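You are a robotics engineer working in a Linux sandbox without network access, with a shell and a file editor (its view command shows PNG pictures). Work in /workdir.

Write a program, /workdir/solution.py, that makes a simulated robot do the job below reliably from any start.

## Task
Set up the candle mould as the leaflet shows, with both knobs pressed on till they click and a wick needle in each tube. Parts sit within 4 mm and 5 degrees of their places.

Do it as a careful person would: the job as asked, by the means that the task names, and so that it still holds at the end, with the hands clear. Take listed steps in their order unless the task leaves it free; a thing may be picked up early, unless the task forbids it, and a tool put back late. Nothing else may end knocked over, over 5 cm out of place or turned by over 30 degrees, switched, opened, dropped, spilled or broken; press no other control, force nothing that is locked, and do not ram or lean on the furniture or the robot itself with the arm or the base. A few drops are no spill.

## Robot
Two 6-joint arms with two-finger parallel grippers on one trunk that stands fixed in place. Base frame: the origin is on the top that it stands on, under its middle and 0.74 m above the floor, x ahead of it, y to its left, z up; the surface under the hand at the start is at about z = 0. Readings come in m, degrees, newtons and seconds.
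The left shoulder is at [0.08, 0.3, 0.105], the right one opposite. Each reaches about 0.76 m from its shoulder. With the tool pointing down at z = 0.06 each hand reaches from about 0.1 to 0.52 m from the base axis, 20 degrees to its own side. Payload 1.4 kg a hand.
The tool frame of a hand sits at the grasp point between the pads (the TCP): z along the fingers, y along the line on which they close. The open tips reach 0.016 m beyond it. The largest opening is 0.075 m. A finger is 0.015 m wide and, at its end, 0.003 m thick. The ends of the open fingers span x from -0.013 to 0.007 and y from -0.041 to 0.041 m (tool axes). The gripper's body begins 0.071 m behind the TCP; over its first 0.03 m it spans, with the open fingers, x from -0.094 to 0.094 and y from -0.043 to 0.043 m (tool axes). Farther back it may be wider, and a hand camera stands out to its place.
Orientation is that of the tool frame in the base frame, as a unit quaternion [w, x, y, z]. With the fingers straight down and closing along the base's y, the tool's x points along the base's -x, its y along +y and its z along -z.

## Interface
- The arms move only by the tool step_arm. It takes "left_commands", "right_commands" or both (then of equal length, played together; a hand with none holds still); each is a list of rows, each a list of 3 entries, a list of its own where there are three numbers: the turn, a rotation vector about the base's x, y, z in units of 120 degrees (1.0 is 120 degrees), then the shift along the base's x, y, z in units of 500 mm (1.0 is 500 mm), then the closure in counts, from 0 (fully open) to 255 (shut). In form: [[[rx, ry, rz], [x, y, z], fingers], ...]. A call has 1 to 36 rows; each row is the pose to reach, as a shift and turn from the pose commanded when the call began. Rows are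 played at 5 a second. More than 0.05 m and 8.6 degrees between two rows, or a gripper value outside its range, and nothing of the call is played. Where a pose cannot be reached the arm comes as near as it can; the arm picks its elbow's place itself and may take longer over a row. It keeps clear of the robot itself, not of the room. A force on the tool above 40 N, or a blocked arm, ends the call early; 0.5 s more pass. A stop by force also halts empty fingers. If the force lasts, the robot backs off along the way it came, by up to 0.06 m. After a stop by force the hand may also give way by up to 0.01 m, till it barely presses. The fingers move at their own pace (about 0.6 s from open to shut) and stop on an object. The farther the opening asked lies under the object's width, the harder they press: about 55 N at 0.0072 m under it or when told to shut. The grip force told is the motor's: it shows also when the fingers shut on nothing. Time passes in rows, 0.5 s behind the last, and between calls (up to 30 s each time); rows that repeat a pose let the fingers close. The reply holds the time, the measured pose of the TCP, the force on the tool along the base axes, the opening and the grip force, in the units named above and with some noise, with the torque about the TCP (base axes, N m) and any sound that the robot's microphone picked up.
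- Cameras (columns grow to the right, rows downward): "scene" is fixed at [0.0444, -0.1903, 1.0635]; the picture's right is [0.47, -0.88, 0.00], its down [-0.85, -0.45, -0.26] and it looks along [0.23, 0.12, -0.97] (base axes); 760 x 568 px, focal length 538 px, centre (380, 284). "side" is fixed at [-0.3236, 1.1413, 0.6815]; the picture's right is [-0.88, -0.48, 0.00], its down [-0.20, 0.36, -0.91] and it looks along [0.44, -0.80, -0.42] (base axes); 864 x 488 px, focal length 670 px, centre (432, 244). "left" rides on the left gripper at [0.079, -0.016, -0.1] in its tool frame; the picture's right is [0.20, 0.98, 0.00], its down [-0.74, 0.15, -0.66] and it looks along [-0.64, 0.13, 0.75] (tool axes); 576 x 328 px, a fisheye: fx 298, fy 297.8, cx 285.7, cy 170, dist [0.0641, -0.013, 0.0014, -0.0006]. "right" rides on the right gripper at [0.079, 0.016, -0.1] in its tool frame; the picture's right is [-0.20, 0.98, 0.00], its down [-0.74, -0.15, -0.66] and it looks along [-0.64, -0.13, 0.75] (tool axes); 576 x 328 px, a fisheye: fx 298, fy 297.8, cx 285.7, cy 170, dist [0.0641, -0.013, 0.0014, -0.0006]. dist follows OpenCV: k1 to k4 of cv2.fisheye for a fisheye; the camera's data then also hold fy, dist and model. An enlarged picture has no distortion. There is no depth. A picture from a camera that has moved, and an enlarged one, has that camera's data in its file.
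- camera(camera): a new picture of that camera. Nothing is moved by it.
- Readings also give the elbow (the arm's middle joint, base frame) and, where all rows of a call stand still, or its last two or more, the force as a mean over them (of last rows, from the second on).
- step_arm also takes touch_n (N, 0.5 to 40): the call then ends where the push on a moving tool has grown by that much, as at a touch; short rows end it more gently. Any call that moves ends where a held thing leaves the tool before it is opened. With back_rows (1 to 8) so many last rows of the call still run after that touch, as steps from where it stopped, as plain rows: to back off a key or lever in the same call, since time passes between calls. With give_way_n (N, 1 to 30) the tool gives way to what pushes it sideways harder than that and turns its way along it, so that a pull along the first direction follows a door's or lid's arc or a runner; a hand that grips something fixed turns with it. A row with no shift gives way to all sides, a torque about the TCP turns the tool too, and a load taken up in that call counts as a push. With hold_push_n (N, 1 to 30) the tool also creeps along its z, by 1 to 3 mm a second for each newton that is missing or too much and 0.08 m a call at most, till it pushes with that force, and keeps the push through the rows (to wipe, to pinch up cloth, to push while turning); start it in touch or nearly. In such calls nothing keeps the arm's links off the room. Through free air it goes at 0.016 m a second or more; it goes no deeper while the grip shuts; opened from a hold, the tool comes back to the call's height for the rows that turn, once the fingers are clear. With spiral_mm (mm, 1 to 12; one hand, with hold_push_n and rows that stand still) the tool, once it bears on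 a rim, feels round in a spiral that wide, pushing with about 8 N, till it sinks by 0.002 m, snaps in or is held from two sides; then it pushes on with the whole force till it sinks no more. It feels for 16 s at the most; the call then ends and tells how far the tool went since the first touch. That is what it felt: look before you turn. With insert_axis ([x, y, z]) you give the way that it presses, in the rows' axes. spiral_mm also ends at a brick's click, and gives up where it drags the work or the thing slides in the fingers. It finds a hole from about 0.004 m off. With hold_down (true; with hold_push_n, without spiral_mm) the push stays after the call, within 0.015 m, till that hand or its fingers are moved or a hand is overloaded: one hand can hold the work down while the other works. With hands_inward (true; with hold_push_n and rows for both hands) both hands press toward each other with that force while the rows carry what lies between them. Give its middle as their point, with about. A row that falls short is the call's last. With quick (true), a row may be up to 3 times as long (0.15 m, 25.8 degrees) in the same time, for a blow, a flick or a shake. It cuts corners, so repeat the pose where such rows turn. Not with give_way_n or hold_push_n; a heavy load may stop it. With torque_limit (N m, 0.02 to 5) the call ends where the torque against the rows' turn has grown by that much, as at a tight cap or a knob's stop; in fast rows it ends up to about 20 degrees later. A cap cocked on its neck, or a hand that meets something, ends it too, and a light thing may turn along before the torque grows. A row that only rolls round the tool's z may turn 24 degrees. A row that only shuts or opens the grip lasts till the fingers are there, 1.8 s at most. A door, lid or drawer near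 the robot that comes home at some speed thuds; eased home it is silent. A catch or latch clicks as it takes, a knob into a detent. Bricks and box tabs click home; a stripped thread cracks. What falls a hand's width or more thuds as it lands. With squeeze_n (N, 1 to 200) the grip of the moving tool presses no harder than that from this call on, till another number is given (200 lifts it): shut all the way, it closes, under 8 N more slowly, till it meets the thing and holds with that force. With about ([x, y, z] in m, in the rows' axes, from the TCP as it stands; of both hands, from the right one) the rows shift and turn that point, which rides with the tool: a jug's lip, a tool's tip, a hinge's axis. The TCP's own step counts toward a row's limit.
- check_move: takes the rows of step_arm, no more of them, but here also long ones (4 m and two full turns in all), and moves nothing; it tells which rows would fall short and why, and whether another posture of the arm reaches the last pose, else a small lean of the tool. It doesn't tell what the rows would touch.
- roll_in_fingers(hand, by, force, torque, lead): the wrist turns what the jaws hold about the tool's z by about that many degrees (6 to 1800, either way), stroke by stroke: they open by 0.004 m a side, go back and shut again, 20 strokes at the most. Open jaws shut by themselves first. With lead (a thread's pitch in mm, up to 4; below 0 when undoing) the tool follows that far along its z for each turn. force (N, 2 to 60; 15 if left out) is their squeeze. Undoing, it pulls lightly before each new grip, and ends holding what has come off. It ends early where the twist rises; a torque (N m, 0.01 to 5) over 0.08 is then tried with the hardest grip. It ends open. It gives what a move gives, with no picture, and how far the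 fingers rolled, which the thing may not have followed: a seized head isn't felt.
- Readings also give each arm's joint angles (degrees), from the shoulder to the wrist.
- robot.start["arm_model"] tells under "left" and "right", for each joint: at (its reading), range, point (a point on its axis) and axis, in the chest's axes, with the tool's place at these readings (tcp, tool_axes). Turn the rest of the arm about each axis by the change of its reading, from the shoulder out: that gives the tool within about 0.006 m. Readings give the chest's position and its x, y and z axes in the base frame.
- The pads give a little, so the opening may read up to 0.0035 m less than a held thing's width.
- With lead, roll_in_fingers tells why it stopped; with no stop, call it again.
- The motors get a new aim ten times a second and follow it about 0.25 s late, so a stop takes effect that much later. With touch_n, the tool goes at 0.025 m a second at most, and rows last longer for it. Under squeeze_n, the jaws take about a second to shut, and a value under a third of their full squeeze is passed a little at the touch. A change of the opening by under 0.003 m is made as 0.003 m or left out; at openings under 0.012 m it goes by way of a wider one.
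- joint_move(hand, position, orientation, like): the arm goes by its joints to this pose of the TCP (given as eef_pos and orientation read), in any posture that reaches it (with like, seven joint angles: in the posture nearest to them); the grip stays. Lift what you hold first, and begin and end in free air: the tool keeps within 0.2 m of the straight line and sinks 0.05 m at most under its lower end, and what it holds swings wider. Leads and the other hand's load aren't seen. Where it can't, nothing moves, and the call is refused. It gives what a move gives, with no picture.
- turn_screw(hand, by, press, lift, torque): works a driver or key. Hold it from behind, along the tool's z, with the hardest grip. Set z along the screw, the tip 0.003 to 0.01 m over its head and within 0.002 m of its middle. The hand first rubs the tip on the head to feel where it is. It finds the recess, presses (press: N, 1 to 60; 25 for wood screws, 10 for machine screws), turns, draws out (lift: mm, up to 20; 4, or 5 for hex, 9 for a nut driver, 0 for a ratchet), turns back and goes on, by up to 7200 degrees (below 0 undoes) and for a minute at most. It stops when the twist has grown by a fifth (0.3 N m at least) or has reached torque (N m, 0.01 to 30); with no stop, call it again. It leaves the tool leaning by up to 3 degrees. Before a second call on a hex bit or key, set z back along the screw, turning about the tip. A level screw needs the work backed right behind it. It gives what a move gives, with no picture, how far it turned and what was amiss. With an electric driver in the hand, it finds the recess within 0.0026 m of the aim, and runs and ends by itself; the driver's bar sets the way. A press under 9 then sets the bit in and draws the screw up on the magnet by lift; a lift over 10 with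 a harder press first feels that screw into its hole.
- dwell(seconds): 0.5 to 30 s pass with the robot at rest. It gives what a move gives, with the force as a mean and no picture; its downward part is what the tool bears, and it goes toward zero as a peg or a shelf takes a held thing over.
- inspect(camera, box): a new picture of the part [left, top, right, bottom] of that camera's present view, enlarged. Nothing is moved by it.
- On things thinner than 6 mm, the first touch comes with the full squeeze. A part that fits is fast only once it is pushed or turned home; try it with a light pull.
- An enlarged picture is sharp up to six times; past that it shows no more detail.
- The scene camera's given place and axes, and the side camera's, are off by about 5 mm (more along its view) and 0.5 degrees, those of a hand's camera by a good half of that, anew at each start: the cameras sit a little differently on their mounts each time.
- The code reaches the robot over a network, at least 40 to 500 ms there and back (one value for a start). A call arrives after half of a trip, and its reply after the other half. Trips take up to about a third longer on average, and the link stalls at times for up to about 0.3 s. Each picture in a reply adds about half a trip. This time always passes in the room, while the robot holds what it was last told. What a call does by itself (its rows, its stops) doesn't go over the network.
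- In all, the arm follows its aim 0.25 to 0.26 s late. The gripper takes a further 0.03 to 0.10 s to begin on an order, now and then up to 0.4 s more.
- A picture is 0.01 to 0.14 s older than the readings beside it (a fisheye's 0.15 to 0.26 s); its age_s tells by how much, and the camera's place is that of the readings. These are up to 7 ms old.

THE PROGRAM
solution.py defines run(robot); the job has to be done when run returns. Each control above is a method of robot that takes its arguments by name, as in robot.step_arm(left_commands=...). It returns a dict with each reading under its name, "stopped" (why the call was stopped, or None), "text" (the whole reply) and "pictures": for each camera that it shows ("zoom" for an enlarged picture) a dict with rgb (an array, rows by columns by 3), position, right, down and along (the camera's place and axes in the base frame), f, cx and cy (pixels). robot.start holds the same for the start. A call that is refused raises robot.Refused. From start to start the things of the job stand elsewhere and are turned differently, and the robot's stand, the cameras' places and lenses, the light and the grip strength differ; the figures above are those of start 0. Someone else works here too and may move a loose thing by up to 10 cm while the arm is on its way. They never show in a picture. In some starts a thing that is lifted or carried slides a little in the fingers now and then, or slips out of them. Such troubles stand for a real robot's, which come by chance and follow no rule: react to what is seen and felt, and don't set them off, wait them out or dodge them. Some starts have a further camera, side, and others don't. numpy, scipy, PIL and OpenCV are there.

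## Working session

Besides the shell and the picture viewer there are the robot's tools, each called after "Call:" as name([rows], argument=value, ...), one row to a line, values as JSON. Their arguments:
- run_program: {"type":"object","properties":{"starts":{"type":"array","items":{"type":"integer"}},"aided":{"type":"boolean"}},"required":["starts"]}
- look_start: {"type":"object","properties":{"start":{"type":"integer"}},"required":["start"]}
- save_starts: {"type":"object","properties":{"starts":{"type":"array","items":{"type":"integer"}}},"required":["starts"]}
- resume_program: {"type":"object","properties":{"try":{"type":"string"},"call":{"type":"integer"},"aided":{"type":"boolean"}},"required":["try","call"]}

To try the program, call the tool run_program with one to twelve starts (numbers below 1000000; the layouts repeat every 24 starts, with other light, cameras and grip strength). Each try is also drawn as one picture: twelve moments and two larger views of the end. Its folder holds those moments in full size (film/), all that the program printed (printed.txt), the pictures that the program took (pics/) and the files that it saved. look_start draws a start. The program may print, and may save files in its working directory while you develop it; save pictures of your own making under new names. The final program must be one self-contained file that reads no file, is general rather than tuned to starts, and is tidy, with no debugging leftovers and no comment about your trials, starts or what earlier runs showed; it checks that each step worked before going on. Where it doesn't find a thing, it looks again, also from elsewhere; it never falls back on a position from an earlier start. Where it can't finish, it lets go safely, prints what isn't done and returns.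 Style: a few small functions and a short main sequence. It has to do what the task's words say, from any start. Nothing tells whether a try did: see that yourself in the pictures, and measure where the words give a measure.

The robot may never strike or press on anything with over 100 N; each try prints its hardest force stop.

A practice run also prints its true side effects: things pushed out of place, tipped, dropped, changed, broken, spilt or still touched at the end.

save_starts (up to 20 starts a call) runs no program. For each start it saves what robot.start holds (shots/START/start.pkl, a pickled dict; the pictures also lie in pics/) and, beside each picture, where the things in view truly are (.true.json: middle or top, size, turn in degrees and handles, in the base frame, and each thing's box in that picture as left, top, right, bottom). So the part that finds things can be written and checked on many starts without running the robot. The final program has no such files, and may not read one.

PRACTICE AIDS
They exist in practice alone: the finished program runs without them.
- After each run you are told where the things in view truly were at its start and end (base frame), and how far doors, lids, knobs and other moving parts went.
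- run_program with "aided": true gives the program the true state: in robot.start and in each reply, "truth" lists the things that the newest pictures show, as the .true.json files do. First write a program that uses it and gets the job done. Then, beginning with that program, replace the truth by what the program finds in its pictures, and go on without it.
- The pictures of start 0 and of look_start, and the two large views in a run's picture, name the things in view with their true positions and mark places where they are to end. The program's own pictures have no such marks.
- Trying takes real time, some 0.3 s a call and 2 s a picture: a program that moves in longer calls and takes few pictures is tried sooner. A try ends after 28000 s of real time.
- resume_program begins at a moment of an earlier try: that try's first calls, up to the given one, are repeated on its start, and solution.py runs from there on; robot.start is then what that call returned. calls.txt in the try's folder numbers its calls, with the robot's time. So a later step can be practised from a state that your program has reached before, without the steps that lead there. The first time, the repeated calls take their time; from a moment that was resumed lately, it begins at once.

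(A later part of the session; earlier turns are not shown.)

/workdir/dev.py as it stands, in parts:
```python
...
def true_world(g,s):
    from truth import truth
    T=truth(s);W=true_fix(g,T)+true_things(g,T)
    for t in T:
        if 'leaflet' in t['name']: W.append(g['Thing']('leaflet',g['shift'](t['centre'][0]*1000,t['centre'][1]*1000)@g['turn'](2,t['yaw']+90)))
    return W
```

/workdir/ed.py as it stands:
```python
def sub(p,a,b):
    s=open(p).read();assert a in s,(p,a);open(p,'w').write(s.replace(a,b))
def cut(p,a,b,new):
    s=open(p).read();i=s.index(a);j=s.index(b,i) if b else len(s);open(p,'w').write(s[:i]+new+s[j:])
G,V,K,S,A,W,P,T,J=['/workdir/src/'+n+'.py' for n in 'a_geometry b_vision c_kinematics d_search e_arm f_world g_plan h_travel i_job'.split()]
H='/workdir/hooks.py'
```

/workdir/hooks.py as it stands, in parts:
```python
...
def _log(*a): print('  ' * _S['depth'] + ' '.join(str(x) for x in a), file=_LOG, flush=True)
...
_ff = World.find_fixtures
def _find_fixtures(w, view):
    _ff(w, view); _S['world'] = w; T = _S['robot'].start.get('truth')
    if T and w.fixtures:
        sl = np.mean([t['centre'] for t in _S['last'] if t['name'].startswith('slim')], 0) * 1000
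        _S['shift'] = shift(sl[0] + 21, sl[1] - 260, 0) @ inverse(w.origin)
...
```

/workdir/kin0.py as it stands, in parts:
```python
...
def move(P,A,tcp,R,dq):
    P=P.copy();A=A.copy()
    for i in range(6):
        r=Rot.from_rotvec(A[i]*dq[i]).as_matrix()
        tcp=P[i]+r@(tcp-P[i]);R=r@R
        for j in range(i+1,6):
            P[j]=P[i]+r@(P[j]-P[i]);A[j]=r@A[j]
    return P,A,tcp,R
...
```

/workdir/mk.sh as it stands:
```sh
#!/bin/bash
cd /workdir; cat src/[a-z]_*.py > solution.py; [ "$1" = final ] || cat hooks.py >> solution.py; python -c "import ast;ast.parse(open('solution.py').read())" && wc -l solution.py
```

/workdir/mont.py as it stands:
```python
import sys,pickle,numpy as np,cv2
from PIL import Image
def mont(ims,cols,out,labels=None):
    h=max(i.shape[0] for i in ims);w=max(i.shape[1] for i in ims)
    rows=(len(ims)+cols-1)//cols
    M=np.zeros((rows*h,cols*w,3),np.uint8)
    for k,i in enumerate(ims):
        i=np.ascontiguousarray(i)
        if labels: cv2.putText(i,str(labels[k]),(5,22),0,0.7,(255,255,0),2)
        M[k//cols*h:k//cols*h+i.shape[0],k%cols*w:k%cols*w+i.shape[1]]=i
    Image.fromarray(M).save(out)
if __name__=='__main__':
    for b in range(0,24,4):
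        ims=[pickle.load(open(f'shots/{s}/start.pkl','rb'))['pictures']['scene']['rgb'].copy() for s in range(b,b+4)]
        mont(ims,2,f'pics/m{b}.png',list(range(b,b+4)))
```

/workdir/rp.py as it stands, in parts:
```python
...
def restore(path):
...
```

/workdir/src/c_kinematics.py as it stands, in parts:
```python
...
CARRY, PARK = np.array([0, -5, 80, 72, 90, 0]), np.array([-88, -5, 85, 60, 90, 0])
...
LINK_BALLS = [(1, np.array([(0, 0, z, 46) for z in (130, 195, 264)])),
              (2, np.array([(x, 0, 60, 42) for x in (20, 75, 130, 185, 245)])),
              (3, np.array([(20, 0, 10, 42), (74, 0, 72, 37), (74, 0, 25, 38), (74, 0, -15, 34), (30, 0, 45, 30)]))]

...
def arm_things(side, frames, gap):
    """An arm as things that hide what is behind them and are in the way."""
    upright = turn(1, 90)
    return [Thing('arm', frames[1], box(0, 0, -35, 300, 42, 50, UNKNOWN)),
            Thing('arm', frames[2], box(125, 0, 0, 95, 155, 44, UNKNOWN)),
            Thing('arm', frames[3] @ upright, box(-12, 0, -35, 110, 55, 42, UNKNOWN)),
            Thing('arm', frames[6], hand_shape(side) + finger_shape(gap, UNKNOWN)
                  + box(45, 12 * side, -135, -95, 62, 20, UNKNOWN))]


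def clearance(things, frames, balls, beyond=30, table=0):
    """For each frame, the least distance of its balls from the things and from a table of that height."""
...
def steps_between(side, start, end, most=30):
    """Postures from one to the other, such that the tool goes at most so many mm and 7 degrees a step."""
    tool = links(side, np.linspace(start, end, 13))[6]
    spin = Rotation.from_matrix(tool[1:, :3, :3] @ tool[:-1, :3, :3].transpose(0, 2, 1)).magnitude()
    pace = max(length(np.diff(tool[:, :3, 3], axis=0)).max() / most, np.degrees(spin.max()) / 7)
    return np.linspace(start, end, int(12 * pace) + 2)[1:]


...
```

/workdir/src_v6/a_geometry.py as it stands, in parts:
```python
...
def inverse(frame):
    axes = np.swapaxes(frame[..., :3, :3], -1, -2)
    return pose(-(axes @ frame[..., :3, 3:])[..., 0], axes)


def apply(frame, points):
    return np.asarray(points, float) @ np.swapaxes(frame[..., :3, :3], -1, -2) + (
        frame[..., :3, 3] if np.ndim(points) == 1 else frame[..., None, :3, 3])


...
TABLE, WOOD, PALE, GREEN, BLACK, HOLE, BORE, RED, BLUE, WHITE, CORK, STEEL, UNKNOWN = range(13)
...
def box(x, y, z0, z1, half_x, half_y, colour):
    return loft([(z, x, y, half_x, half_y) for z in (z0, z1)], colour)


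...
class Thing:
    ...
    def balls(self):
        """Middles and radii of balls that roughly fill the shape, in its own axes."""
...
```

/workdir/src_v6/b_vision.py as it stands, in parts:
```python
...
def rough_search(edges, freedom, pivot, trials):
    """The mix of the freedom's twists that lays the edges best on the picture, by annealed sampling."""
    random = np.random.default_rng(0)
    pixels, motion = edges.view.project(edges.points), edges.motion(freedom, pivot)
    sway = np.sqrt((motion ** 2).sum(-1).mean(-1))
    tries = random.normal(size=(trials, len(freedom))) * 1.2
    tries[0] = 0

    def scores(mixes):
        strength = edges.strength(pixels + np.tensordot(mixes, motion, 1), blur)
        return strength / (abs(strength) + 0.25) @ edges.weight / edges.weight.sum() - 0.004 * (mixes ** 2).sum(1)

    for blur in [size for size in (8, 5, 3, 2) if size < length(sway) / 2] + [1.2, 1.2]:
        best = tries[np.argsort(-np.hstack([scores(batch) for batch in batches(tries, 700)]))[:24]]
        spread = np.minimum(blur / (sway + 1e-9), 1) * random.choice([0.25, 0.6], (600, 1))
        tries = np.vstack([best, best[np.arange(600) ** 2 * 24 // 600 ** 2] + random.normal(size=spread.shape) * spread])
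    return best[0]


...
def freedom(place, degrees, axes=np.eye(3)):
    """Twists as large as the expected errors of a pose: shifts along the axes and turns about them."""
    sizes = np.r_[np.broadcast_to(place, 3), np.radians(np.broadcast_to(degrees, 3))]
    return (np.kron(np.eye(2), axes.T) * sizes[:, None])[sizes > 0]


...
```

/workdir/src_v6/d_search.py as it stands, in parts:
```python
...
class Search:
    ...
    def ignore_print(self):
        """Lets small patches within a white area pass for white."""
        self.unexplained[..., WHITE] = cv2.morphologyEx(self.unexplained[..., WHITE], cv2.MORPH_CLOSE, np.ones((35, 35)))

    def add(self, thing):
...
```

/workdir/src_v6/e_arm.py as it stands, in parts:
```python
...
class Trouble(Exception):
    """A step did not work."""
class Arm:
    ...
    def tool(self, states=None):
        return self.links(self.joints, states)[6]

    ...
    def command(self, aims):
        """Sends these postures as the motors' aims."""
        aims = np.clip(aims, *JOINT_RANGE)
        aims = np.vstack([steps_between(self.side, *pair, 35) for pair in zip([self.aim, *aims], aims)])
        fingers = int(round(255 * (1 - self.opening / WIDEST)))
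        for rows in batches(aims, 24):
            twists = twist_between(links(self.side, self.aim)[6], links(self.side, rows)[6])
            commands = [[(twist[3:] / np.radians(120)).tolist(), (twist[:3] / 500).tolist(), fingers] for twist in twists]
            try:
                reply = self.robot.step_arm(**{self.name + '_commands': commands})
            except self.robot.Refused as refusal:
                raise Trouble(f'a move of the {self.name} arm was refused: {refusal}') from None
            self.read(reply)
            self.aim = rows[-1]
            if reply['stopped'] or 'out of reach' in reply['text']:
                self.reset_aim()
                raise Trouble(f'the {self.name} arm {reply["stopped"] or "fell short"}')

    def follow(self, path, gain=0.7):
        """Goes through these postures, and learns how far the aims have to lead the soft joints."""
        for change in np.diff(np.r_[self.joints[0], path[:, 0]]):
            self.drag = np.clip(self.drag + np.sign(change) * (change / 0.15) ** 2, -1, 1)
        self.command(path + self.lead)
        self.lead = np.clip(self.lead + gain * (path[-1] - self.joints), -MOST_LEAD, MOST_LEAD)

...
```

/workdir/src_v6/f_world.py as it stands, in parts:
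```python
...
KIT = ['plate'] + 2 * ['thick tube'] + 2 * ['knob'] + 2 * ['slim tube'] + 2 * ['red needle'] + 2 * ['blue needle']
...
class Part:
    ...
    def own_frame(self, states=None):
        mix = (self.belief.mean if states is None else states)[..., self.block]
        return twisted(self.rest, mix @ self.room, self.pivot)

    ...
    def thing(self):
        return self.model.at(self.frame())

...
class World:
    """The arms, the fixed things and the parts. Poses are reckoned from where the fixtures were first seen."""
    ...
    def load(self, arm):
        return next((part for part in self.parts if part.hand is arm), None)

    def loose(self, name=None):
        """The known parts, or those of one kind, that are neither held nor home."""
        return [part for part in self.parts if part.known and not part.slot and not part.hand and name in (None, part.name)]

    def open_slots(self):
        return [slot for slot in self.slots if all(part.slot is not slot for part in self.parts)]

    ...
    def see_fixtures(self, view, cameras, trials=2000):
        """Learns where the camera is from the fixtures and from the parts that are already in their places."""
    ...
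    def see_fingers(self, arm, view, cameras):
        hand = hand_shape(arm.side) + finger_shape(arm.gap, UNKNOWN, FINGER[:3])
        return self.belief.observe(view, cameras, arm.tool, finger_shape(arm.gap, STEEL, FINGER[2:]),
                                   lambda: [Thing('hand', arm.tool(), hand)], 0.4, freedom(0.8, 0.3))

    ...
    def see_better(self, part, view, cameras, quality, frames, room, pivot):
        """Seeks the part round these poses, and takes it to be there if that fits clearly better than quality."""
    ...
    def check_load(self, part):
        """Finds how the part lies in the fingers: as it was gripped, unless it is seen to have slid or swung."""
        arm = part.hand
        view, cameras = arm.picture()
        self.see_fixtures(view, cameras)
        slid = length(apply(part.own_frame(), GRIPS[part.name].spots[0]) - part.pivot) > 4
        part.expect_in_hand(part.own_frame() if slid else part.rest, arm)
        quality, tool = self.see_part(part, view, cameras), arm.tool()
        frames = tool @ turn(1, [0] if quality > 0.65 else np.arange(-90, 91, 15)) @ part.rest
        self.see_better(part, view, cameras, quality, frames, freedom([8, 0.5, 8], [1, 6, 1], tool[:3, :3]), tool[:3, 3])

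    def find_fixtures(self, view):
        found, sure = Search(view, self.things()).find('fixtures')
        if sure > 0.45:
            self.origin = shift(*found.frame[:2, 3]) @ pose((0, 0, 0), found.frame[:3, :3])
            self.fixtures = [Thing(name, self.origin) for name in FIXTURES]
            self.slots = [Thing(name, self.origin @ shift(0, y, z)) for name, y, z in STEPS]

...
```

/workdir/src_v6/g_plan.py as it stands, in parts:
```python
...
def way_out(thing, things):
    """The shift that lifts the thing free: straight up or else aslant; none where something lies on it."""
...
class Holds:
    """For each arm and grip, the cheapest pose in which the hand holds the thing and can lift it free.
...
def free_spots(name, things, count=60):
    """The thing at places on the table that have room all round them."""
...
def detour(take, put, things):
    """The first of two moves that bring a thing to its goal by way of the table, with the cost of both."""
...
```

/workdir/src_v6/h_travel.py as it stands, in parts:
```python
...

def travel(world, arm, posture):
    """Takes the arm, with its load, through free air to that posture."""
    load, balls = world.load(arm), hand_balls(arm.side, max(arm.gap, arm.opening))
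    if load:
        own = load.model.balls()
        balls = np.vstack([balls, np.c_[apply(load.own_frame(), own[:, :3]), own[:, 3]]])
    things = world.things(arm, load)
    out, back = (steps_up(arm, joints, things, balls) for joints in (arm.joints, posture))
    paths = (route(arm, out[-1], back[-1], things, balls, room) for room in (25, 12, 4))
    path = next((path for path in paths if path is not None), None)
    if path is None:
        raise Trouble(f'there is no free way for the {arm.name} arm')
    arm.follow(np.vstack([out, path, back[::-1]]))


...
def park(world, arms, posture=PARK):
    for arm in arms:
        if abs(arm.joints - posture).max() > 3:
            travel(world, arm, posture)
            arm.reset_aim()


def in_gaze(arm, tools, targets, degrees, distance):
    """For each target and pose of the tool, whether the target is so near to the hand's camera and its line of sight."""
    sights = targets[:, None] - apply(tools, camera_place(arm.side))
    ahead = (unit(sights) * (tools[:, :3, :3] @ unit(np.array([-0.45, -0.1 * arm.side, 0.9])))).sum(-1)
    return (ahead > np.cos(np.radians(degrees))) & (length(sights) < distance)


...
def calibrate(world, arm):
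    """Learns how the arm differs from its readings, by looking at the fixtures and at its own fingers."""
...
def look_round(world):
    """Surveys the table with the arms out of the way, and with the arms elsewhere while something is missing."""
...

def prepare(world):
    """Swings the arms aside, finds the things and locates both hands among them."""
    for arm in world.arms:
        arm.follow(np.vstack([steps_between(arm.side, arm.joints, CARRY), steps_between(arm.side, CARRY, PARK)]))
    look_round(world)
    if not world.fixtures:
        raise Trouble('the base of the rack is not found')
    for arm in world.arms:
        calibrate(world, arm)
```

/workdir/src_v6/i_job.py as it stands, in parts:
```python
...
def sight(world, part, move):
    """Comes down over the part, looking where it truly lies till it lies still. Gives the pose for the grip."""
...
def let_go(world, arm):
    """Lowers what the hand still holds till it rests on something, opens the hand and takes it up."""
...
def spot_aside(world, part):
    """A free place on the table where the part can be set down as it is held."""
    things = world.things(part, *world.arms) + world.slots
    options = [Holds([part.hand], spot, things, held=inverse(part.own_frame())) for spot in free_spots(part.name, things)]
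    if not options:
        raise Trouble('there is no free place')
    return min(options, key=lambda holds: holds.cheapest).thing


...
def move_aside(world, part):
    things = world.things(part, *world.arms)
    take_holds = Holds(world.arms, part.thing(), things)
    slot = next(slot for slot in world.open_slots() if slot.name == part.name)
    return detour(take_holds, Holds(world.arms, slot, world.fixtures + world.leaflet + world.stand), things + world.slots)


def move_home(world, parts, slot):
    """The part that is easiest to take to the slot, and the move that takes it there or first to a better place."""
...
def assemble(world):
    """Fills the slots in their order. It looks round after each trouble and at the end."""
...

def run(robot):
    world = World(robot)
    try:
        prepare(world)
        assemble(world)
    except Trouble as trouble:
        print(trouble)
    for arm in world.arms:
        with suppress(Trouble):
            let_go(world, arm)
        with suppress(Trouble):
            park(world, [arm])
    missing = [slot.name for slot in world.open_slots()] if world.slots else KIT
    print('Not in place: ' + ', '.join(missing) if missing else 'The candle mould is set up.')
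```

View /workdir/pics/v.png

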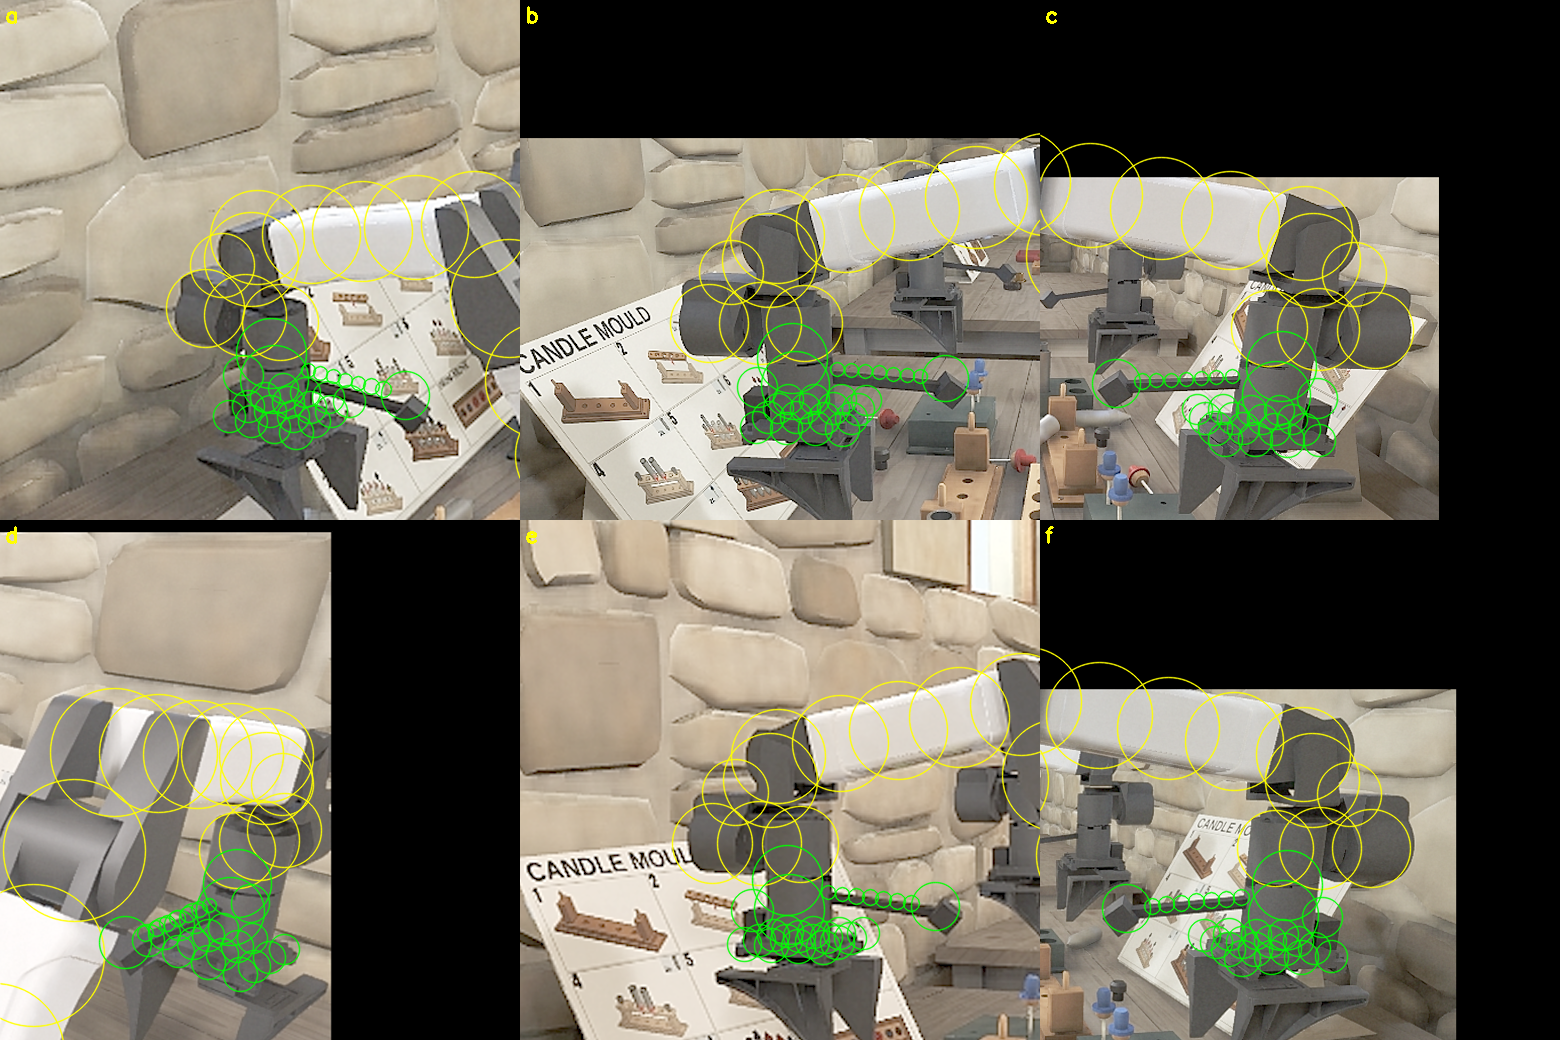

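```bash
cd /workdir; export OMP_NUM_THREADS=1 OPENBLAS_NUM_THREADS=1; python - <<'E'
from ed import *
sub(K,"(74, 0, 72, 37)","(70, 0, 72, 39)")
sub(K,"box(-12, 0, -35, 110, 55, 42, UNKNOWN)","box(-28, 0, -35, 110, 72, 42, UNKNOWN)")
# base fallback
cut(T,"def prepare(world):",None,'''def seek_base(world):
    """Looks for the base of the rack with the hands' cameras, each swung over the table step by step."""
    for arm in world.arms:
        for yaw in (0, 25, 50):
            travel(world, arm, CARRY + [yaw, 0, 0, 0, 0, 0])
            view, cameras = arm.picture()
            view.frame = cameras(world.belief.mean)
            world.find_fixtures(view)
            if world.fixtures:
                return
        park(world, [arm])
    raise Trouble('the base of the rack is not found')


def prepare(world):
    """Swings the arms aside, finds the things and locates both hands among them."""
    for arm in world.arms:
        arm.follow(np.vstack([steps_between(arm.side, arm.joints, CARRY), steps_between(arm.side, CARRY, PARK)]))
    look_round(world)
    if not world.fixtures:
        seek_base(world)
        look_round(world)
    for arm in world.arms:
        calibrate(world, arm)
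''')
sub(T,'''        travel(world, arm, posture)
        picture = arm.picture()
        world.see_fingers(arm, *picture)
        looks += world.see_fixtures(*picture, 2000 if looks else 8000) > 0
''','''        with suppress(Trouble):
            travel(world, arm, posture)
            picture = arm.picture()
            world.see_fingers(arm, *picture)
            looks += world.see_fixtures(*picture, 2000 if looks else 8000) > 0
''')
cut(J,"def run(robot):",None,'''def finish(world):
    """Lets go of what is still held, takes the hands clear and tells what is not done."""
    for arm in world.arms:
        with suppress(Trouble):
            let_go(world, arm)
        with suppress(Trouble):
            park(world, [arm])
    missing = [slot.name for slot in world.open_slots()] if world.slots else KIT
    print('Not in place: ' + ', '.join(missing) if missing else 'The candle mould is set up.')


def run(robot):
    world = World(robot)
    try:
        prepare(world)
        assemble(world)
    except Trouble as trouble:
        print(trouble)
    finally:
        finish(world)
''')
# long lines
sub(V,"""        tries = np.vstack([best, best[np.arange(600) ** 2 * 24 // 600 ** 2] + random.normal(size=spread.shape) * spread])
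""","""        parents = best[np.arange(600) ** 2 * 24 // 600 ** 2]
        tries = np.vstack([best, parents + random.normal(size=spread.shape) * spread])
""")
sub(S,"""        self.unexplained[..., WHITE] = cv2.morphologyEx(self.unexplained[..., WHITE], cv2.MORPH_CLOSE, np.ones((35, 35)))
""","""        white = self.unexplained[..., WHITE]
        white[:] = cv2.morphologyEx(white, cv2.MORPH_CLOSE, np.ones((35, 35)))
""")
sub(A,"""            commands = [[(twist[3:] / np.radians(120)).tolist(), (twist[:3] / 500).tolist(), fingers] for twist in twists]
""","""            commands = [[(move[3:] / np.radians(120)).tolist(), (move[:3] / 500).tolist(), fingers] for move in twists]
""")
sub(W,"""        return [part for part in self.parts if part.known and not part.slot and not part.hand and name in (None, part.name)]
""","""        return [part for part in self.parts
                if part.known and not part.slot and not part.hand and name in (None, part.name)]
""")
sub(W,"""        self.see_better(part, view, cameras, quality, frames, freedom([8, 0.5, 8], [1, 6, 1], tool[:3, :3]), tool[:3, 3])
""","""        room = freedom([8, 0.5, 8], [1, 6, 1], tool[:3, :3])
        self.see_better(part, view, cameras, quality, frames, room, tool[:3, 3])
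""")
sub(T,'''"""For each target and pose of the tool, whether the target is so near to the hand's camera and its line of sight."""''',
 '''"""For each target and pose of the tool, whether the target is so near to the camera and its line of sight."""''')
sub(J,"""    options = [Holds([part.hand], spot, things, held=inverse(part.own_frame())) for spot in free_spots(part.name, things)]
""","""    grip = inverse(part.own_frame())
    options = [Holds([part.hand], spot, things, held=grip) for spot in free_spots(part.name, things)]
""")
sub(J,"""    take_holds = Holds(world.arms, part.thing(), things)
    slot = next(slot for slot in world.open_slots() if slot.name == part.name)
    return detour(take_holds, Holds(world.arms, slot, world.fixtures + world.leaflet + world.stand), things + world.slots)
""","""    slot = next(slot for slot in world.open_slots() if slot.name == part.name)
    take_holds = Holds(world.arms, part.thing(), things)
    put_holds = Holds(world.arms, slot, world.fixtures + world.leaflet + world.stand)
    return detour(take_holds, put_holds, things + world.slots)
""")
sub(H,"""def _find_fixtures(w, view):
    _ff(w, view);""","""def _find_fixtures(w, view):
    if view.size[0] > 1000 and 'base' in _BLIND: return
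    _ff(w, view); _log('base', w.origin[:3, 3] if w.fixtures else None);""")
E
awk 'length>120{print FILENAME": "FNR": "length}' src/*.py; ./mk.sh; cat tp.py; cat sur.py
```

```text
1962 solution.py
"""plans the whole job on the true layouts"""
from dev import *;load(globals())
START=pickle.load(open('/workdir/shots/0/start.pkl','rb'))
class R: start=START
def one(s):
    W=true_world(globals(),s);w=World(R);o=W[0].frame;out='%2d'%s;t0=time.time()
    w.origin=o;w.fixtures=W[:4];w.slots=[Thing(k,o@shift(0,y,z)) for k,y,z in STEPS];w.leaflet=[t for t in W if t.name=='leaflet']
    for a in w.arms: a.joints=PARK*1.
    for t in W:
        p=next((p for p in w.parts if p.name==t.name and not p.known),None)
        if p: p.expect_resting(t.frame)
    for n in range(22):
        if not w.open_slots(): break
        sl=w.open_slots()[0]
        if not w.loose(sl.name): out+=' %s?'%sl.name[:2];next(p for p in w.parts if p.name==sl.name and not p.known).slot=sl;continue
        try: p,m=next_move(w,sl)
        except Trouble as e: out+=' !!'+str(e);break
        home=m.target in w.slots
        out+=' %s%s%.0f'%(p.name[:2],':' if home else '>',m.cost)+('%s%+.0f'%(m.arm.name[0],np.degrees(np.arctan2(-m.grip[:2,2].sum(),-m.grip[2,2]))) if m.cost>4 else '')+('S' if 'needle' in p.name and m.grip[2,3]<80 else '')
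        p.expect_resting(m.target.frame);p.slot=m.target if home else None
    return out+' t%.0f'%(time.time()-t0)
if __name__=='__main__':
    from multiprocessing import Pool
    print({k:len(g.tools) for k,g in GRIPS.items()})
    for o in Pool(2).imap(one,[int(a) for a in sys.argv[1:]] or range(24)): print(o,flush=True)
"""replay first surveys (both postures where needed) and compare with the true start layout"""
import sys;sys.path.insert(0,'/workdir')
from rp import *
from multiprocessing import Pool
def one(d):
    s=int(d.split('start')[1])%24;name,w,args,true=restore(d+'/d001.pkl');t0=time.time();w.survey()
    W=true_world(globals(),s);sh=W[0].frame@inverse(w.origin);out=d[14:]
    for p in w.parts:
        if not p.known: out+=' [%s?]'%p.name;continue
        th=p.thing();th=th.at(sh@th.frame);t=nearest(W,th);e=length(t.middle-th.middle) if t else 999
        if e>6: out+=' [%s %.0f at %s]'%(p.name,e,th.middle.round())
    t=nearest(W,Thing('leaflet',np.eye(4)))
    return out+(' leaflet %s'%('%.0f'%length(apply(sh,w.leaflet[0].middle)-t.middle) if t else 'found') if w.leaflet else ' NO LEAFLET')+' t%.0f'%(time.time()-t0)
if __name__=='__main__':
    with Pool(2) as p:
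        for o in p.imap(one,sorted(sum([glob.glob('/workdir/runs/'+a) for a in sys.argv[1:]],[]))): print(o,flush=True)
```

```bash
cd /workdir; export OMP_NUM_THREADS=1 OPENBLAS_NUM_THREADS=1; timeout 570 python tp.py > tp_new.txt 2>&1; cat tp_new.txt
```

```text
{'plate': 291, 'knob': 99, 'thick tube': 324, 'slim tube': 324, 'red needle': 136, 'blue needle': 156}
 0 pl:0 kn:0 kn:1 th:7l-70 th:11l+70 sl:0 sl:0 re:1 re:2 bl:1 bl:1 t70
 1 pl:2 kn:1 kn:2 th:1 th:2 sl:0 sl:0 re:2 re:5r-70 bl:1 bl:1 t81
 2 pl:1 kn:0 kn:1 th:3 th>5l+100 th:2 sl:0 sl:0 re:5r+80 re>5r-70 re:1 bl:1 bl:1 t73
 3 pl:0 kn:0 kn:1 th:1 th:6l+80 sl:0 sl:0 re:1 re>4 re:1 bl:1 bl:1 t71
 4 pl:1 kn:0 kn:1 th:1 th>4r+120 th:1 sl:0 sl:0 re:2 re:5l+90 bl:1 bl:1 t72
 5 pl:1 th>5l-90 kn:0 kn:2 th:1 th:1 sl:0 sl:0 re:2 re:4l-60 bl:1 bl:1 t99
 6 pl:2 kn:1 kn:0 th:7r+80 th:9l+90 sl:0 sl:1 re:1 re:3 bl:1 bl:1 t67
 7 pl:0 kn:1 kn:1 th:1 th:3 sl:0 sl:0 re:2 re:3 bl:1 bl:1 t63
 8 pl:2 kn:0 kn:2 th:1 th>4l-90 th:2 sl:1 sl:0 re:3 re>7r-70 re:2 bl:1 bl:1 t87
 9 pl:2 kn:1 kn:0 th:3 th:5l+90 sl:0 sl:0 re:2 re>10r-80S re:2 bl:1 bl:1 t68
10 pl:2 kn:0 kn:1 th:1 th>5l-100 th:2 sl:1 sl:0 re:6r+80 !!there is no way to hold the red needle t76
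11 pl:2 kn:0 kn:1 th:1 th>6r+120 th:2 sl:1 sl:0 re:3 re>10r-90S re:2 bl:1 bl:1 t64
12 pl:1 kn:0 kn:1 th:3 th>11l-100 th:1 sl:0 sl:0 re:3 re:5r+80 bl:1 bl:1 t77
13 pl:2 kn:1 kn:1 th:1 th:28l+80 sl:0 sl:0 re:2 re:6r+90 bl:1 bl:1 t63
```

```bash
cd /workdir; export OMP_NUM_THREADS=1 OPENBLAS_NUM_THREADS=1; timeout 570 python tp.py 14 15 16 17 18 19 20 21 22 23; grep -h "^> carry  red" runs/0[23]*_start{10,58,82}/log.txt | cut -c1-150
```

```text
{'plate': 291, 'knob': 99, 'thick tube': 324, 'slim tube': 324, 'red needle': 136, 'blue needle': 156}
14 pl:2 kn:0 kn:1 th:1 th:5l-70 sl:0 sl:0 re:1 re:3 bl:1 bl:1 t63
15 pl:3 kn:1 kn:1 th:1 th:1 sl:0 sl:0 re:2 re:5r-60 bl:1 bl:1 t68
16 pl:2 kn:1 kn:1 th:7l-60 th>5l+100 th:1 sl:0 sl:0 re:5r+80 re:7r+60 bl:1 bl:1 t82
17 pl:2 kn:0 kn:1 th:7l+80 th:9l+80 sl:0 sl:0 re:2 re:2 bl:1 bl:1 t70
18 pl:2 kn:0 kn:1 th:0 th:1 sl:0 sl:0 re:2 re:3 bl:1 bl:1 t75
19 pl:0 kn:1 kn:2 th:5l-60 th>7l-100 th:4 sl:1 sl:0 re:2 re:3 bl:1 bl:1 t75
20 pl:2 kn:1 kn:1 th:1 th:3 sl:0 sl:0 re:2 re:2 bl:1 bl:1 t65
21 pl:1 kn:0 kn:2 th:3 th>5l+120 th:1 sl:1 sl:0 re:2 re:2 bl:1 bl:1 t74
22 pl:2 kn:0 kn:1 th:1 th>8l+110 th:3 sl:1 sl:0 re:2 re>9r+100S re:2 bl:1 bl:1 t75
23 pl:2 kn:1 kn:1 th:2 th:5l+70 sl:1 sl:1 re:2 re>6r-70 re:2 bl:1 bl:1 t55
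> carry  red needle[-252.  -54.   11.] move(right cost 10.7 lean 90 at [13.5  0.  99. ])to[ 0. 24. 97.] call 526 t1010
> carry  red needle[-252.  -54.   11.] move(right cost 10.6 lean 90 at [13.5  0.  99. ])to[ 0. 24. 97.] call 516 t523
> carry  red needle[201. -82.  44.] move(left cost 13.5 lean -110 at [-13.4   0.   59.3])to[-162. -215.   11.] call 583 t583
> carry  red needle[-161. -214.    9.] move(left cost 4.5 lean -60 at [ -8.5   0.  108.2])to[  0. -24.  97.] call 633 t625
> carry  red needle[188. -63.  11.] move(left cost 2.3 lean 60 at [ 10.5   0.  104.8])to[ 0. 24. 97.] call 566 t489
> carry  red needle[-252.  -53.   11.] move(left cost 2.7 lean 50 at [  9.7   0.  106.5])to[ 0. 24. 97.] call 586 t508
> carry  red needle[201. -82.  44.] move(left cost 11.7 lean -80 at [-10.5   0.   53.9])to[-163. -228.   11.] call 630 t544
> carry  red needle[-163. -226.   10.] move(right cost 2.0 lean 80 at [ 11.2   0.  100.9])to[ 0. 24. 97.] call 674 t570
> carry  red needle[-297.  -75.   11.] move(left cost 1.8 lean 70 at [ 11.    0.  102.9])to[ 0. 24. 97.] call 722 t613
> carry  red needle[-39. -81.  27.] move(right cost 18.4 lean 120 at [10.7  0.  41.5])to[  53. -527.   11.] call 5 t9
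> carry  red needle[-33. -79.  49.] move(left cost 34.2 lean 100 at [12.9  0.  45.7])to[-115. -226.   11.] call 25 t34
> carry  red needle[-34. -80.  49.] move(left cost 31.5 lean -100 at [-13.6   0.   49.6])to[-126.  156.   11.] call 55 t62
> carry  red needle[-34. -76.  52.] move(right cost 29.6 lean 130 at [ 9.1  0.  39.8])to[  53. -527.   11.] call 89 t86
> carry  red needle[-60. -40.  30.] move(left cost 12.7 lean 120 at [10.7  0.  41.5])to[-131. -464.   11.] call 136 t118
> carry  red needle[-130. -468.   12.] move(right cost 1.8 lean 60 at [ 10.5   0.  104.8])to[  0. -24.  97.] call 185 t152
> carry  red needle[-251.  -52.   11.] move(left cost 1.6 lean 50 at [  9.7   0.  106.5])to[-0. 24. 97.] call 595 t876
> carry  red needle[203. -79.  42.] move(left cost 13.5 lean -110 at [-13.4   0.   59.3])to[-175. -206.   11.] call 762 t1097
> carry  red needle[-174. -204.    9.] move(left cost 5.0 lean -60 at [ -8.5   0.  108.2])to[  0. -24.  97.] call 811 t1130
```

```bash
cd /workdir; python - <<'E'
from mont import mont
from PIL import Image
import numpy as np,glob
f=sorted(glob.glob('shots/10/pics/*scene.png')+glob.glob('shots/10/pics/*side.png'))
mont([np.array(Image.open(x).convert('RGB')) for x in f],2,'pics/v.png',['a','b'][:len(f)])
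import json
for t in json.load(open(glob.glob('shots/10/pics/*scene.true.json')[0])): print(t['name'],t['centre'],t['yaw'],t['tilt'])
E
```

```text
Traceback (most recent call last):
  File "<stdin>", line 7, in <module>
TypeError: string indices must be integers, not 'str'
```

View /workdir/pics/v.png

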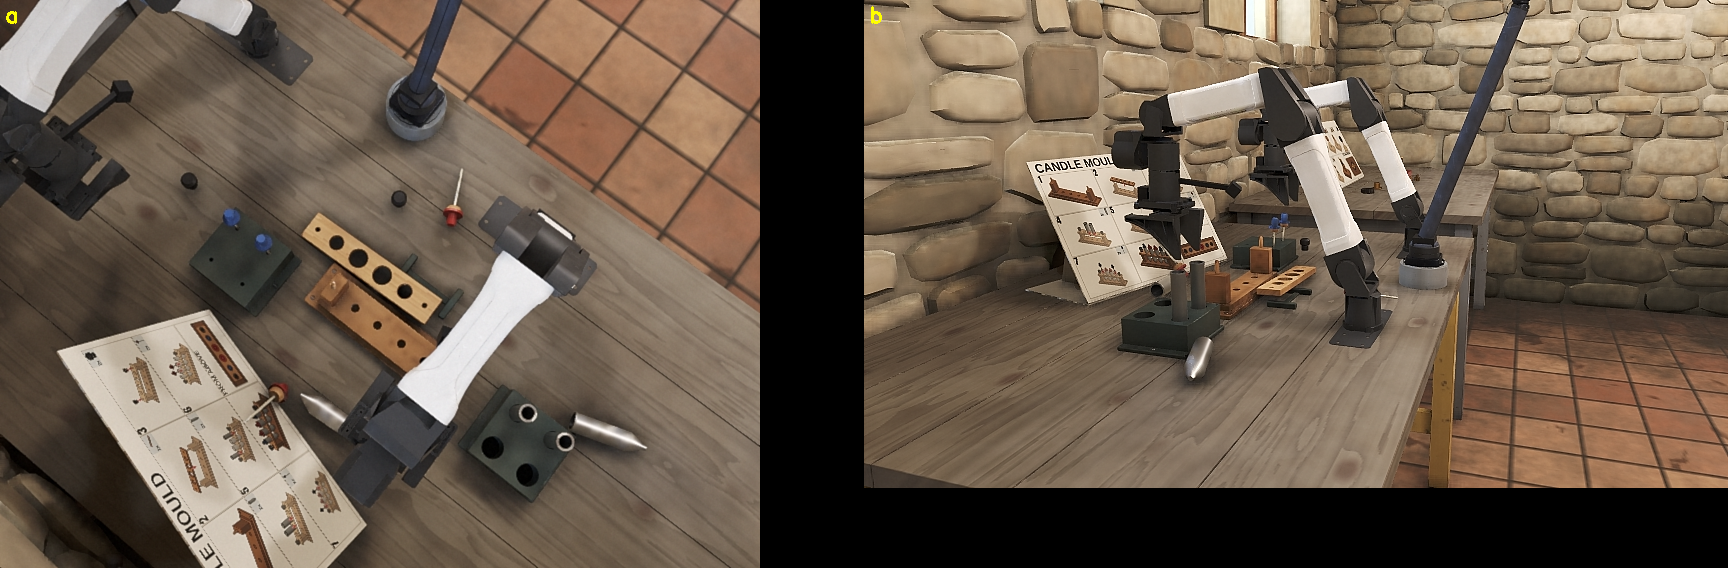

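```bash
cd /workdir; export OMP_NUM_THREADS=1 OPENBLAS_NUM_THREADS=1; grep -A6 "^> carry  red needle\[20[13]\. -[78]" runs/0[23]*_start{10,58,82}/log.txt | grep "part red\|^runs.*:> carry" | cut -c1-170; cat > t_lean.py <<'E'
from rp import *
import sys
np.set_printoptions(precision=1,suppress=True,linewidth=200)
for path in sys.argv[1:]:
    name,w,args,true=restore('runs/'+path)
    for a in w.arms: a.joints=PARK*1.
    p=args[1]; 
    for keep in (True,False):
        if not keep: LINK_BALLS[2]=(3,np.delete(old:=LINK_BALLS[2][1],1,0))
        things=w.things(p,*w.arms); h=Holds(w.arms,p.thing(),things)
        c=h.costs+h.grip_costs; print(path,keep,apply(inverse(w.origin),p.thing().middle),p.thing().axis,'way',h.way_out,'cheapest',c.min(1),'usable',h.usable.sum(1))
        part,m=move_home(w,[p],w.open_slots()[0]); print('  move',m.cost,m.arm.name,m.grip[:3,3],m.target in w.slots)
    LINK_BALLS[2]=(3,old)
E
```

```text
runs/023_start10/log.txt:> carry  red needle[201. -82.  44.] move(left cost 13.5 lean -110 at [-13.4   0.   59.3])to[-162. -215.   11.] call 583 t583
runs/023_start10/log.txt-    v72 part red needle ok q0.64 len336 moved [ 0.3 -0.7 -0.9] [ 0.2  0.4 -0.3] err [-0.4 -0.6 -1.6] true [202. -82.  45.] yaw 53.0 tilt 139
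runs/027_start58/log.txt:> carry  red needle[201. -82.  44.] move(left cost 11.7 lean -80 at [-10.5   0.   53.9])to[-163. -228.   11.] call 630 t544
runs/027_start58/log.txt-    v80 part red needle ok q0.83 len346 moved [ 2.2 -0.3 -0.4] [-0.1 -0.8  0.2] err [ 1.3 -0.7 -1.7] true [202. -82.  45.] yaw 53.0 tilt 139
runs/030_start82/log.txt:> carry  red needle[203. -79.  42.] move(left cost 13.5 lean -110 at [-13.4   0.   59.3])to[-175. -206.   11.] call 762 t1097
runs/030_start82/log.txt-    v102 part red needle ok q0.66 len391 moved [-0.5 -3.6  1.6] [ 2.  -2.1 -4.2] err [ 0.4 -0.3 -1.1] true [202. -82.  45.] yaw 53.0 tilt 139
```

```bash
cd /workdir; export OMP_NUM_THREADS=1 OPENBLAS_NUM_THREADS=1; ls runs/023_start10/d07[2-4].pkl runs/027_start58/d08[0-2].pkl runs/030_start82/d10[2-4].pkl; python t_lean.py 027_start58/d080.pkl 027_start58/d081.pkl 030_start82/d102.pkl 030_start82/d103.pkl
```

```text
runs/023_start10/d072.pkl
runs/023_start10/d073.pkl
runs/023_start10/d074.pkl
runs/027_start58/d080.pkl
runs/027_start58/d081.pkl
runs/027_start58/d082.pkl
runs/030_start82/d102.pkl
runs/030_start82/d103.pkl
runs/030_start82/d104.pkl
027_start58/d080.pkl True [201.1 -82.4  43.7] [-0.7  0.  -0.7] way [ 0.  0. 55.] cheapest [ 8.8 12.6] usable [28 16]
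  move 11.677128405835997 left [-10.5   0.   53.9] False
027_start58/d080.pkl False [201.1 -82.4  43.7] [-0.7  0.  -0.7] way [ 0.  0. 55.] cheapest [ 8.8 12.6] usable [28 16]
  move 11.677128405835997 left [-10.5   0.   53.9] False
027_start58/d081.pkl True [203.3 -82.7  43.3] [-0.7  0.  -0.8] way [ 0.  0. 55.] cheapest [ 9.5 14.7] usable [26 17]
  move 12.842505844405661 left [-10.5   0.   53.9] False
027_start58/d081.pkl False [203.3 -82.7  43.3] [-0.7  0.  -0.8] way [ 0.  0. 55.] cheapest [ 9.5 14.7] usable [26 17]
  move 12.842505844405661 left [-10.5   0.   53.9] False
030_start82/d102.pkl True [202.9 -78.7  42.3] [-0.7 -0.  -0.7] way [ 0.  0. 55.] cheapest [ 9.1 16.4] usable [27 15]
  move 13.520708628945162 left [-13.4   0.   59.3] False
030_start82/d102.pkl False [202.9 -78.7  42.3] [-0.7 -0.  -0.7] way [ 0.  0. 55.] cheapest [ 9.1 16.4] usable [27 15]
  move 13.466943770655167 left [-13.4   0.   59.3] False
030_start82/d103.pkl True [202.4 -82.3  43.9] [-0.7  0.  -0.7] way [ 0.  0. 55.] cheapest [ 9.2 14.5] usable [26 18]
  move 13.633653322696517 left [-13.4   0.   59.3] False
030_start82/d103.pkl False [202.4 -82.3  43.9] [-0.7  0.  -0.7] way [ 0.  0. 55.] cheapest [ 9.2 14.5] usable [26 18]
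  move 13.579931403271367 left [-13.4   0.   59.3] False
```

```bash
cd /workdir; export OMP_NUM_THREADS=1 OPENBLAS_NUM_THREADS=1; python - <<'E'
from dev import *;load(globals())
np.set_printoptions(precision=2,suppress=True,linewidth=200)
W=true_world(globals(),10)
L=[t for t in W if t.name=='leaflet']
for t in W:
    if t.name=='red needle': print(apply(inverse(W[0].frame),t.middle),t.axis,clearance(L,t.frame,t.balls(),table=-1e3),way_out(t,[x for x in W if x is not t]))
E
```

```text
[-250.  -54.   11.] [0.89 0.42 0.17] 390.0993661143722 [ 0.  0. 55.]
[202. -82.  45.] [ 0.52 -0.39 -0.75] -22.966326371311887 [ 0.  0. 95.]
```

```bash
cd /workdir; echo -n base > blind.txt; ./mk.sh
```

```text
1962 solution.py
```

Call:
run_program(starts=[113,109,100,102], aided=true)

```text
start 113: the program ran to its end; ended at 138 s after 38 calls; force stops 0; side effects: none; picture: runs/034_start113/film.png
truly, at the start (base frame, m): rack plate middle [0.134, -0.065, 0.006], turned -95.0 degrees; slim mould tube middle [0.308, 0.442, 0.067], turned -90.0 degrees; blue wick needle middle [0.346, -0.08, 0.062], turned -90.0 degrees; slim mould tube middle [0.308, 0.378, 0.067], turned -90.0 degrees; blue wick needle middle [0.346, -0.144, 0.062], turned -90.0 degrees; thick mould tube middle [0.498, 0.458, 0.016], turned 19.0 degrees; red wick needle middle [0.273, -0.019, 0.015], turned -54.0 degrees; thick mould tube middle [0.275, 0.112, 0.015], turned 1.0 degrees; red wick needle middle [0.432, -0.248, 0.011], turned 103.0 degrees; black knob middle [0.512, -0.1, 0.015], turned 30.0 degrees; black knob middle [0.133, 0.145, 0.015], turned -62.0 degrees; candle mould leaflet middle [0.588, 0.171, 0.133], turned -100.0 degrees
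truly, at the end (base frame, m): rack plate middle [0.134, -0.065, 0.006], turned -95.0 degrees; slim mould tube middle [0.308, 0.442, 0.067], turned -90.0 degrees; blue wick needle middle [0.346, -0.08, 0.062], turned -90.0 degrees; slim mould tube middle [0.308, 0.378, 0.067], turned -90.0 degrees; blue wick needle middle [0.346, -0.144, 0.062], turned -90.0 degrees; thick mould tube middle [0.498, 0.458, 0.016], turned 19.0 degrees; red wick needle middle [0.273, -0.019, 0.015], turned -54.0 degrees; thick mould tube middle [0.275, 0.112, 0.015], turned 1.0 degrees; red wick needle middle [0.432, -0.248, 0.011], turned 103.0 degrees; black knob middle [0.512, -0.1, 0.015], turned 30.0 degrees; black knob middle [0.133, 0.145, 0.015], turned -62.0 degrees
the base of the rack is not found
Not in place: plate, thick tube, thick tube, knob, knob, slim tube, slim tube, red needle, red needle, blue needle, blue needle

start 109: the program ran to its end; ended at 129 s after 38 calls; force stops 0; side effects: none; picture: runs/034_start109/film.png
truly, at the start (base frame, m): rack plate middle [0.415, 0.139, 0.006], turned 90.0 degrees; slim mould tube middle [0.258, 0.442, 0.067], turned -90.0 degrees; blue wick needle middle [0.296, -0.08, 0.062], turned -90.0 degrees; slim mould tube middle [0.258, 0.378, 0.067], turned -90.0 degrees; blue wick needle middle [0.296, -0.144, 0.062], turned -90.0 degrees; thick mould tube middle [0.223, 0.321, 0.015], turned 91.0 degrees; red wick needle middle [0.246, -0.237, 0.011], turned -119.0 degrees; thick mould tube middle [0.178, 0.453, 0.016], turned -165.0 degrees; red wick needle middle [0.496, -0.174, 0.011], turned 146.0 degrees; black knob middle [0.156, 0.007, 0.015], turned 74.0 degrees; black knob middle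 [0.157, -0.15, 0.015], turned -68.0 degrees; candle mould leaflet middle [0.577, 0.164, 0.133], turned -89.0 degrees
truly, at the end (base frame, m): rack plate middle [0.415, 0.139, 0.006], turned 90.0 degrees; slim mould tube middle [0.258, 0.442, 0.067], turned -90.0 degrees; blue wick needle middle [0.296, -0.08, 0.062], turned -90.0 degrees; slim mould tube middle [0.258, 0.378, 0.067], turned -90.0 degrees; blue wick needle middle [0.296, -0.144, 0.062], turned -90.0 degrees; thick mould tube middle [0.223, 0.321, 0.015], turned 91.0 degrees; red wick needle middle [0.246, -0.237, 0.011], turned -119.0 degrees; thick mould tube middle [0.178, 0.453, 0.016], turned -165.0 degrees; red wick needle middle [0.496, -0.174, 0.011], turned 146.0 degrees; black knob middle [0.156, 0.007, 0.015], turned 74.0 degrees; black knob middle [0.157, -0.15, 0.015], turned -68.0 degrees
the base of the rack is not found
Not in place: plate, thick tube, thick tube, knob, knob, slim tube, slim tube, red needle, red needle, blue needle, blue needle

start 100: the program ran to its end; ended at 136 s after 38 calls; force stops 0; side effects: none; picture: runs/034_start100/film.png
truly, at the start (base frame, m): rack plate middle [0.405, 0.146, 0.012], turned -79.0 degrees; slim mould tube middle [0.308, 0.392, 0.067], turned -90.0 degrees; blue wick needle middle [0.346, -0.13, 0.062], turned -90.0 degrees; slim mould tube middle [0.308, 0.328, 0.067], turned -90.0 degrees; blue wick needle middle [0.346, -0.194, 0.062], turned -90.0 degrees; thick mould tube middle [0.228, 0.441, 0.016], turned -9.0 degrees; red wick needle middle [0.243, -0.272, 0.011], turned 164.0 degrees; thick mould tube middle [0.149, 0.181, 0.016], turned -155.0 degrees; red wick needle middle [0.152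, 0.033, 0.011], turned -98.0 degrees; black knob middle [0.107, -0.03, 0.015], turned 136.0 degrees; black knob middle [0.214, -0.026, 0.015], turned 125.0 degrees; candle mould leaflet middle [0.61, 0.229, 0.133], turned -102.0 degrees
truly, at the end (base frame, m): rack plate middle [0.405, 0.146, 0.012], turned -79.0 degrees; slim mould tube middle [0.308, 0.392, 0.067], turned -90.0 degrees; blue wick needle middle [0.346, -0.13, 0.062], turned -90.0 degrees; slim mould tube middle [0.308, 0.328, 0.067], turned -90.0 degrees; blue wick needle middle [0.346, -0.194, 0.062], turned -90.0 degrees; thick mould tube middle [0.228, 0.441, 0.016], turned -9.0 degrees; red wick needle middle [0.243, -0.272, 0.011], turned 164.0 degrees; thick mould tube middle [0.149, 0.181, 0.016], turned -155.0 degrees; red wick needle middle [0.152, 0.033, 0.011], turned -98.0 degrees; black knob middle [0.107, -0.03, 0.015], turned 136.0 degrees; black knob middle [0.214, -0.026, 0.015], turned 125.0 degrees
the base of the rack is not found
Not in place: plate, thick tube, thick tube, knob, knob, slim tube, slim tube, red needle, red needle, blue needle, blue needle

start 102: the program ran to its end; ended at 128 s after 38 calls; force stops 0; side effects: none; picture: runs/034_start102/film.png
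truly, at the start (base frame, m): rack plate middle [0.129, -0.112, 0.006], turned 8.0 degrees; slim mould tube middle [0.308, 0.092, 0.067], turned -90.0 degrees; blue wick needle middle [0.346, -0.43, 0.062], turned -90.0 degrees; slim mould tube middle [0.308, 0.028, 0.067], turned -90.0 degrees; blue wick needle middle [0.346, -0.494, 0.062], turned -90.0 degrees; thick mould tube middle [0.522, 0.033, 0.016], turned 125.0 degrees; red wick needle middle [0.467, -0.264, 0.011], turned 41.0 degrees; thick mould tube middle [0.428, -0.128, 0.016], turned 73.0 degrees; red wick needle middle [0.178, -0.503, 0.011], turned -79.0 degrees; black knob middle [0.241, -0.3, 0.015], turned -112.0 degrees; black knob middle [0.254, -0.388, 0.015], turned -34.0 degrees; candle mould leaflet middle [0.639, -0.214, 0.133], turned -91.0 degrees
truly, at the end (base frame, m): rack plate middle [0.129, -0.112, 0.006], turned 8.0 degrees; slim mould tube middle [0.308, 0.092, 0.067], turned -90.0 degrees; blue wick needle middle [0.346, -0.43, 0.062], turned -90.0 degrees; slim mould tube middle [0.308, 0.028, 0.067], turned -90.0 degrees; blue wick needle middle [0.346, -0.494, 0.062], turned -90.0 degrees; thick mould tube middle [0.522, 0.033, 0.016], turned 125.0 degrees; red wick needle middle [0.467, -0.264, 0.011], turned 41.0 degrees; thick mould tube middle [0.428, -0.128, 0.016], turned 73.0 degrees; red wick needle middle [0.178, -0.503, 0.011], turned -79.0 degrees; black knob middle [0.241, -0.3, 0.015], turned -112.0 degrees; black knob middle [0.254, -0.388, 0.015], turned -34.0 degrees
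the base of the rack is not found
Not in place: plate, thick tube, thick tube, knob, knob, slim tube, slim tube, red needle, red needle, blue needle, blue needle
```

```bash
cd /workdir; rm blind.txt; ls runs/034_start113/pics | grep png | tr '\n' ' '; cat runs/034_start113/pics/$(ls runs/034_start113/pics | grep json | tail -1); python - <<'E'
from mont import mont
from PIL import Image
import numpy as np,glob
ims=[]
for s in (113,102):
    f=sorted(glob.glob('runs/034_start%d/pics/*zoom.png'%s))[-6:]
    ims+=[np.array(Image.open(x).convert('RGB').resize((400,228))) for x in f]
mont(ims,3,'pics/v.png',[str(i) for i in range(len(ims))])
E
```

```text
000_left.png 000_right.png 000_scene.png 000_side.png 005_zoom.png 006_zoom.png 007_zoom.png 008_zoom.png 013_zoom.png 014_zoom.png 015_zoom.png 016_zoom.png 023_zoom.png 027_zoom.png 031_zoom.png 038_zoom.png 042_zoom.png 046_zoom.png {"position": [0.1688, -0.1444, 0.3029], "right": [-0.6418, 0.759, 0.1097], "down": [0.2888, 0.1067, 0.9514], "along": [0.7105, 0.6423, -0.2877], "f": 307.1, "cx": 284.4, "cy": 340.8, "age_s": 0.22}
```

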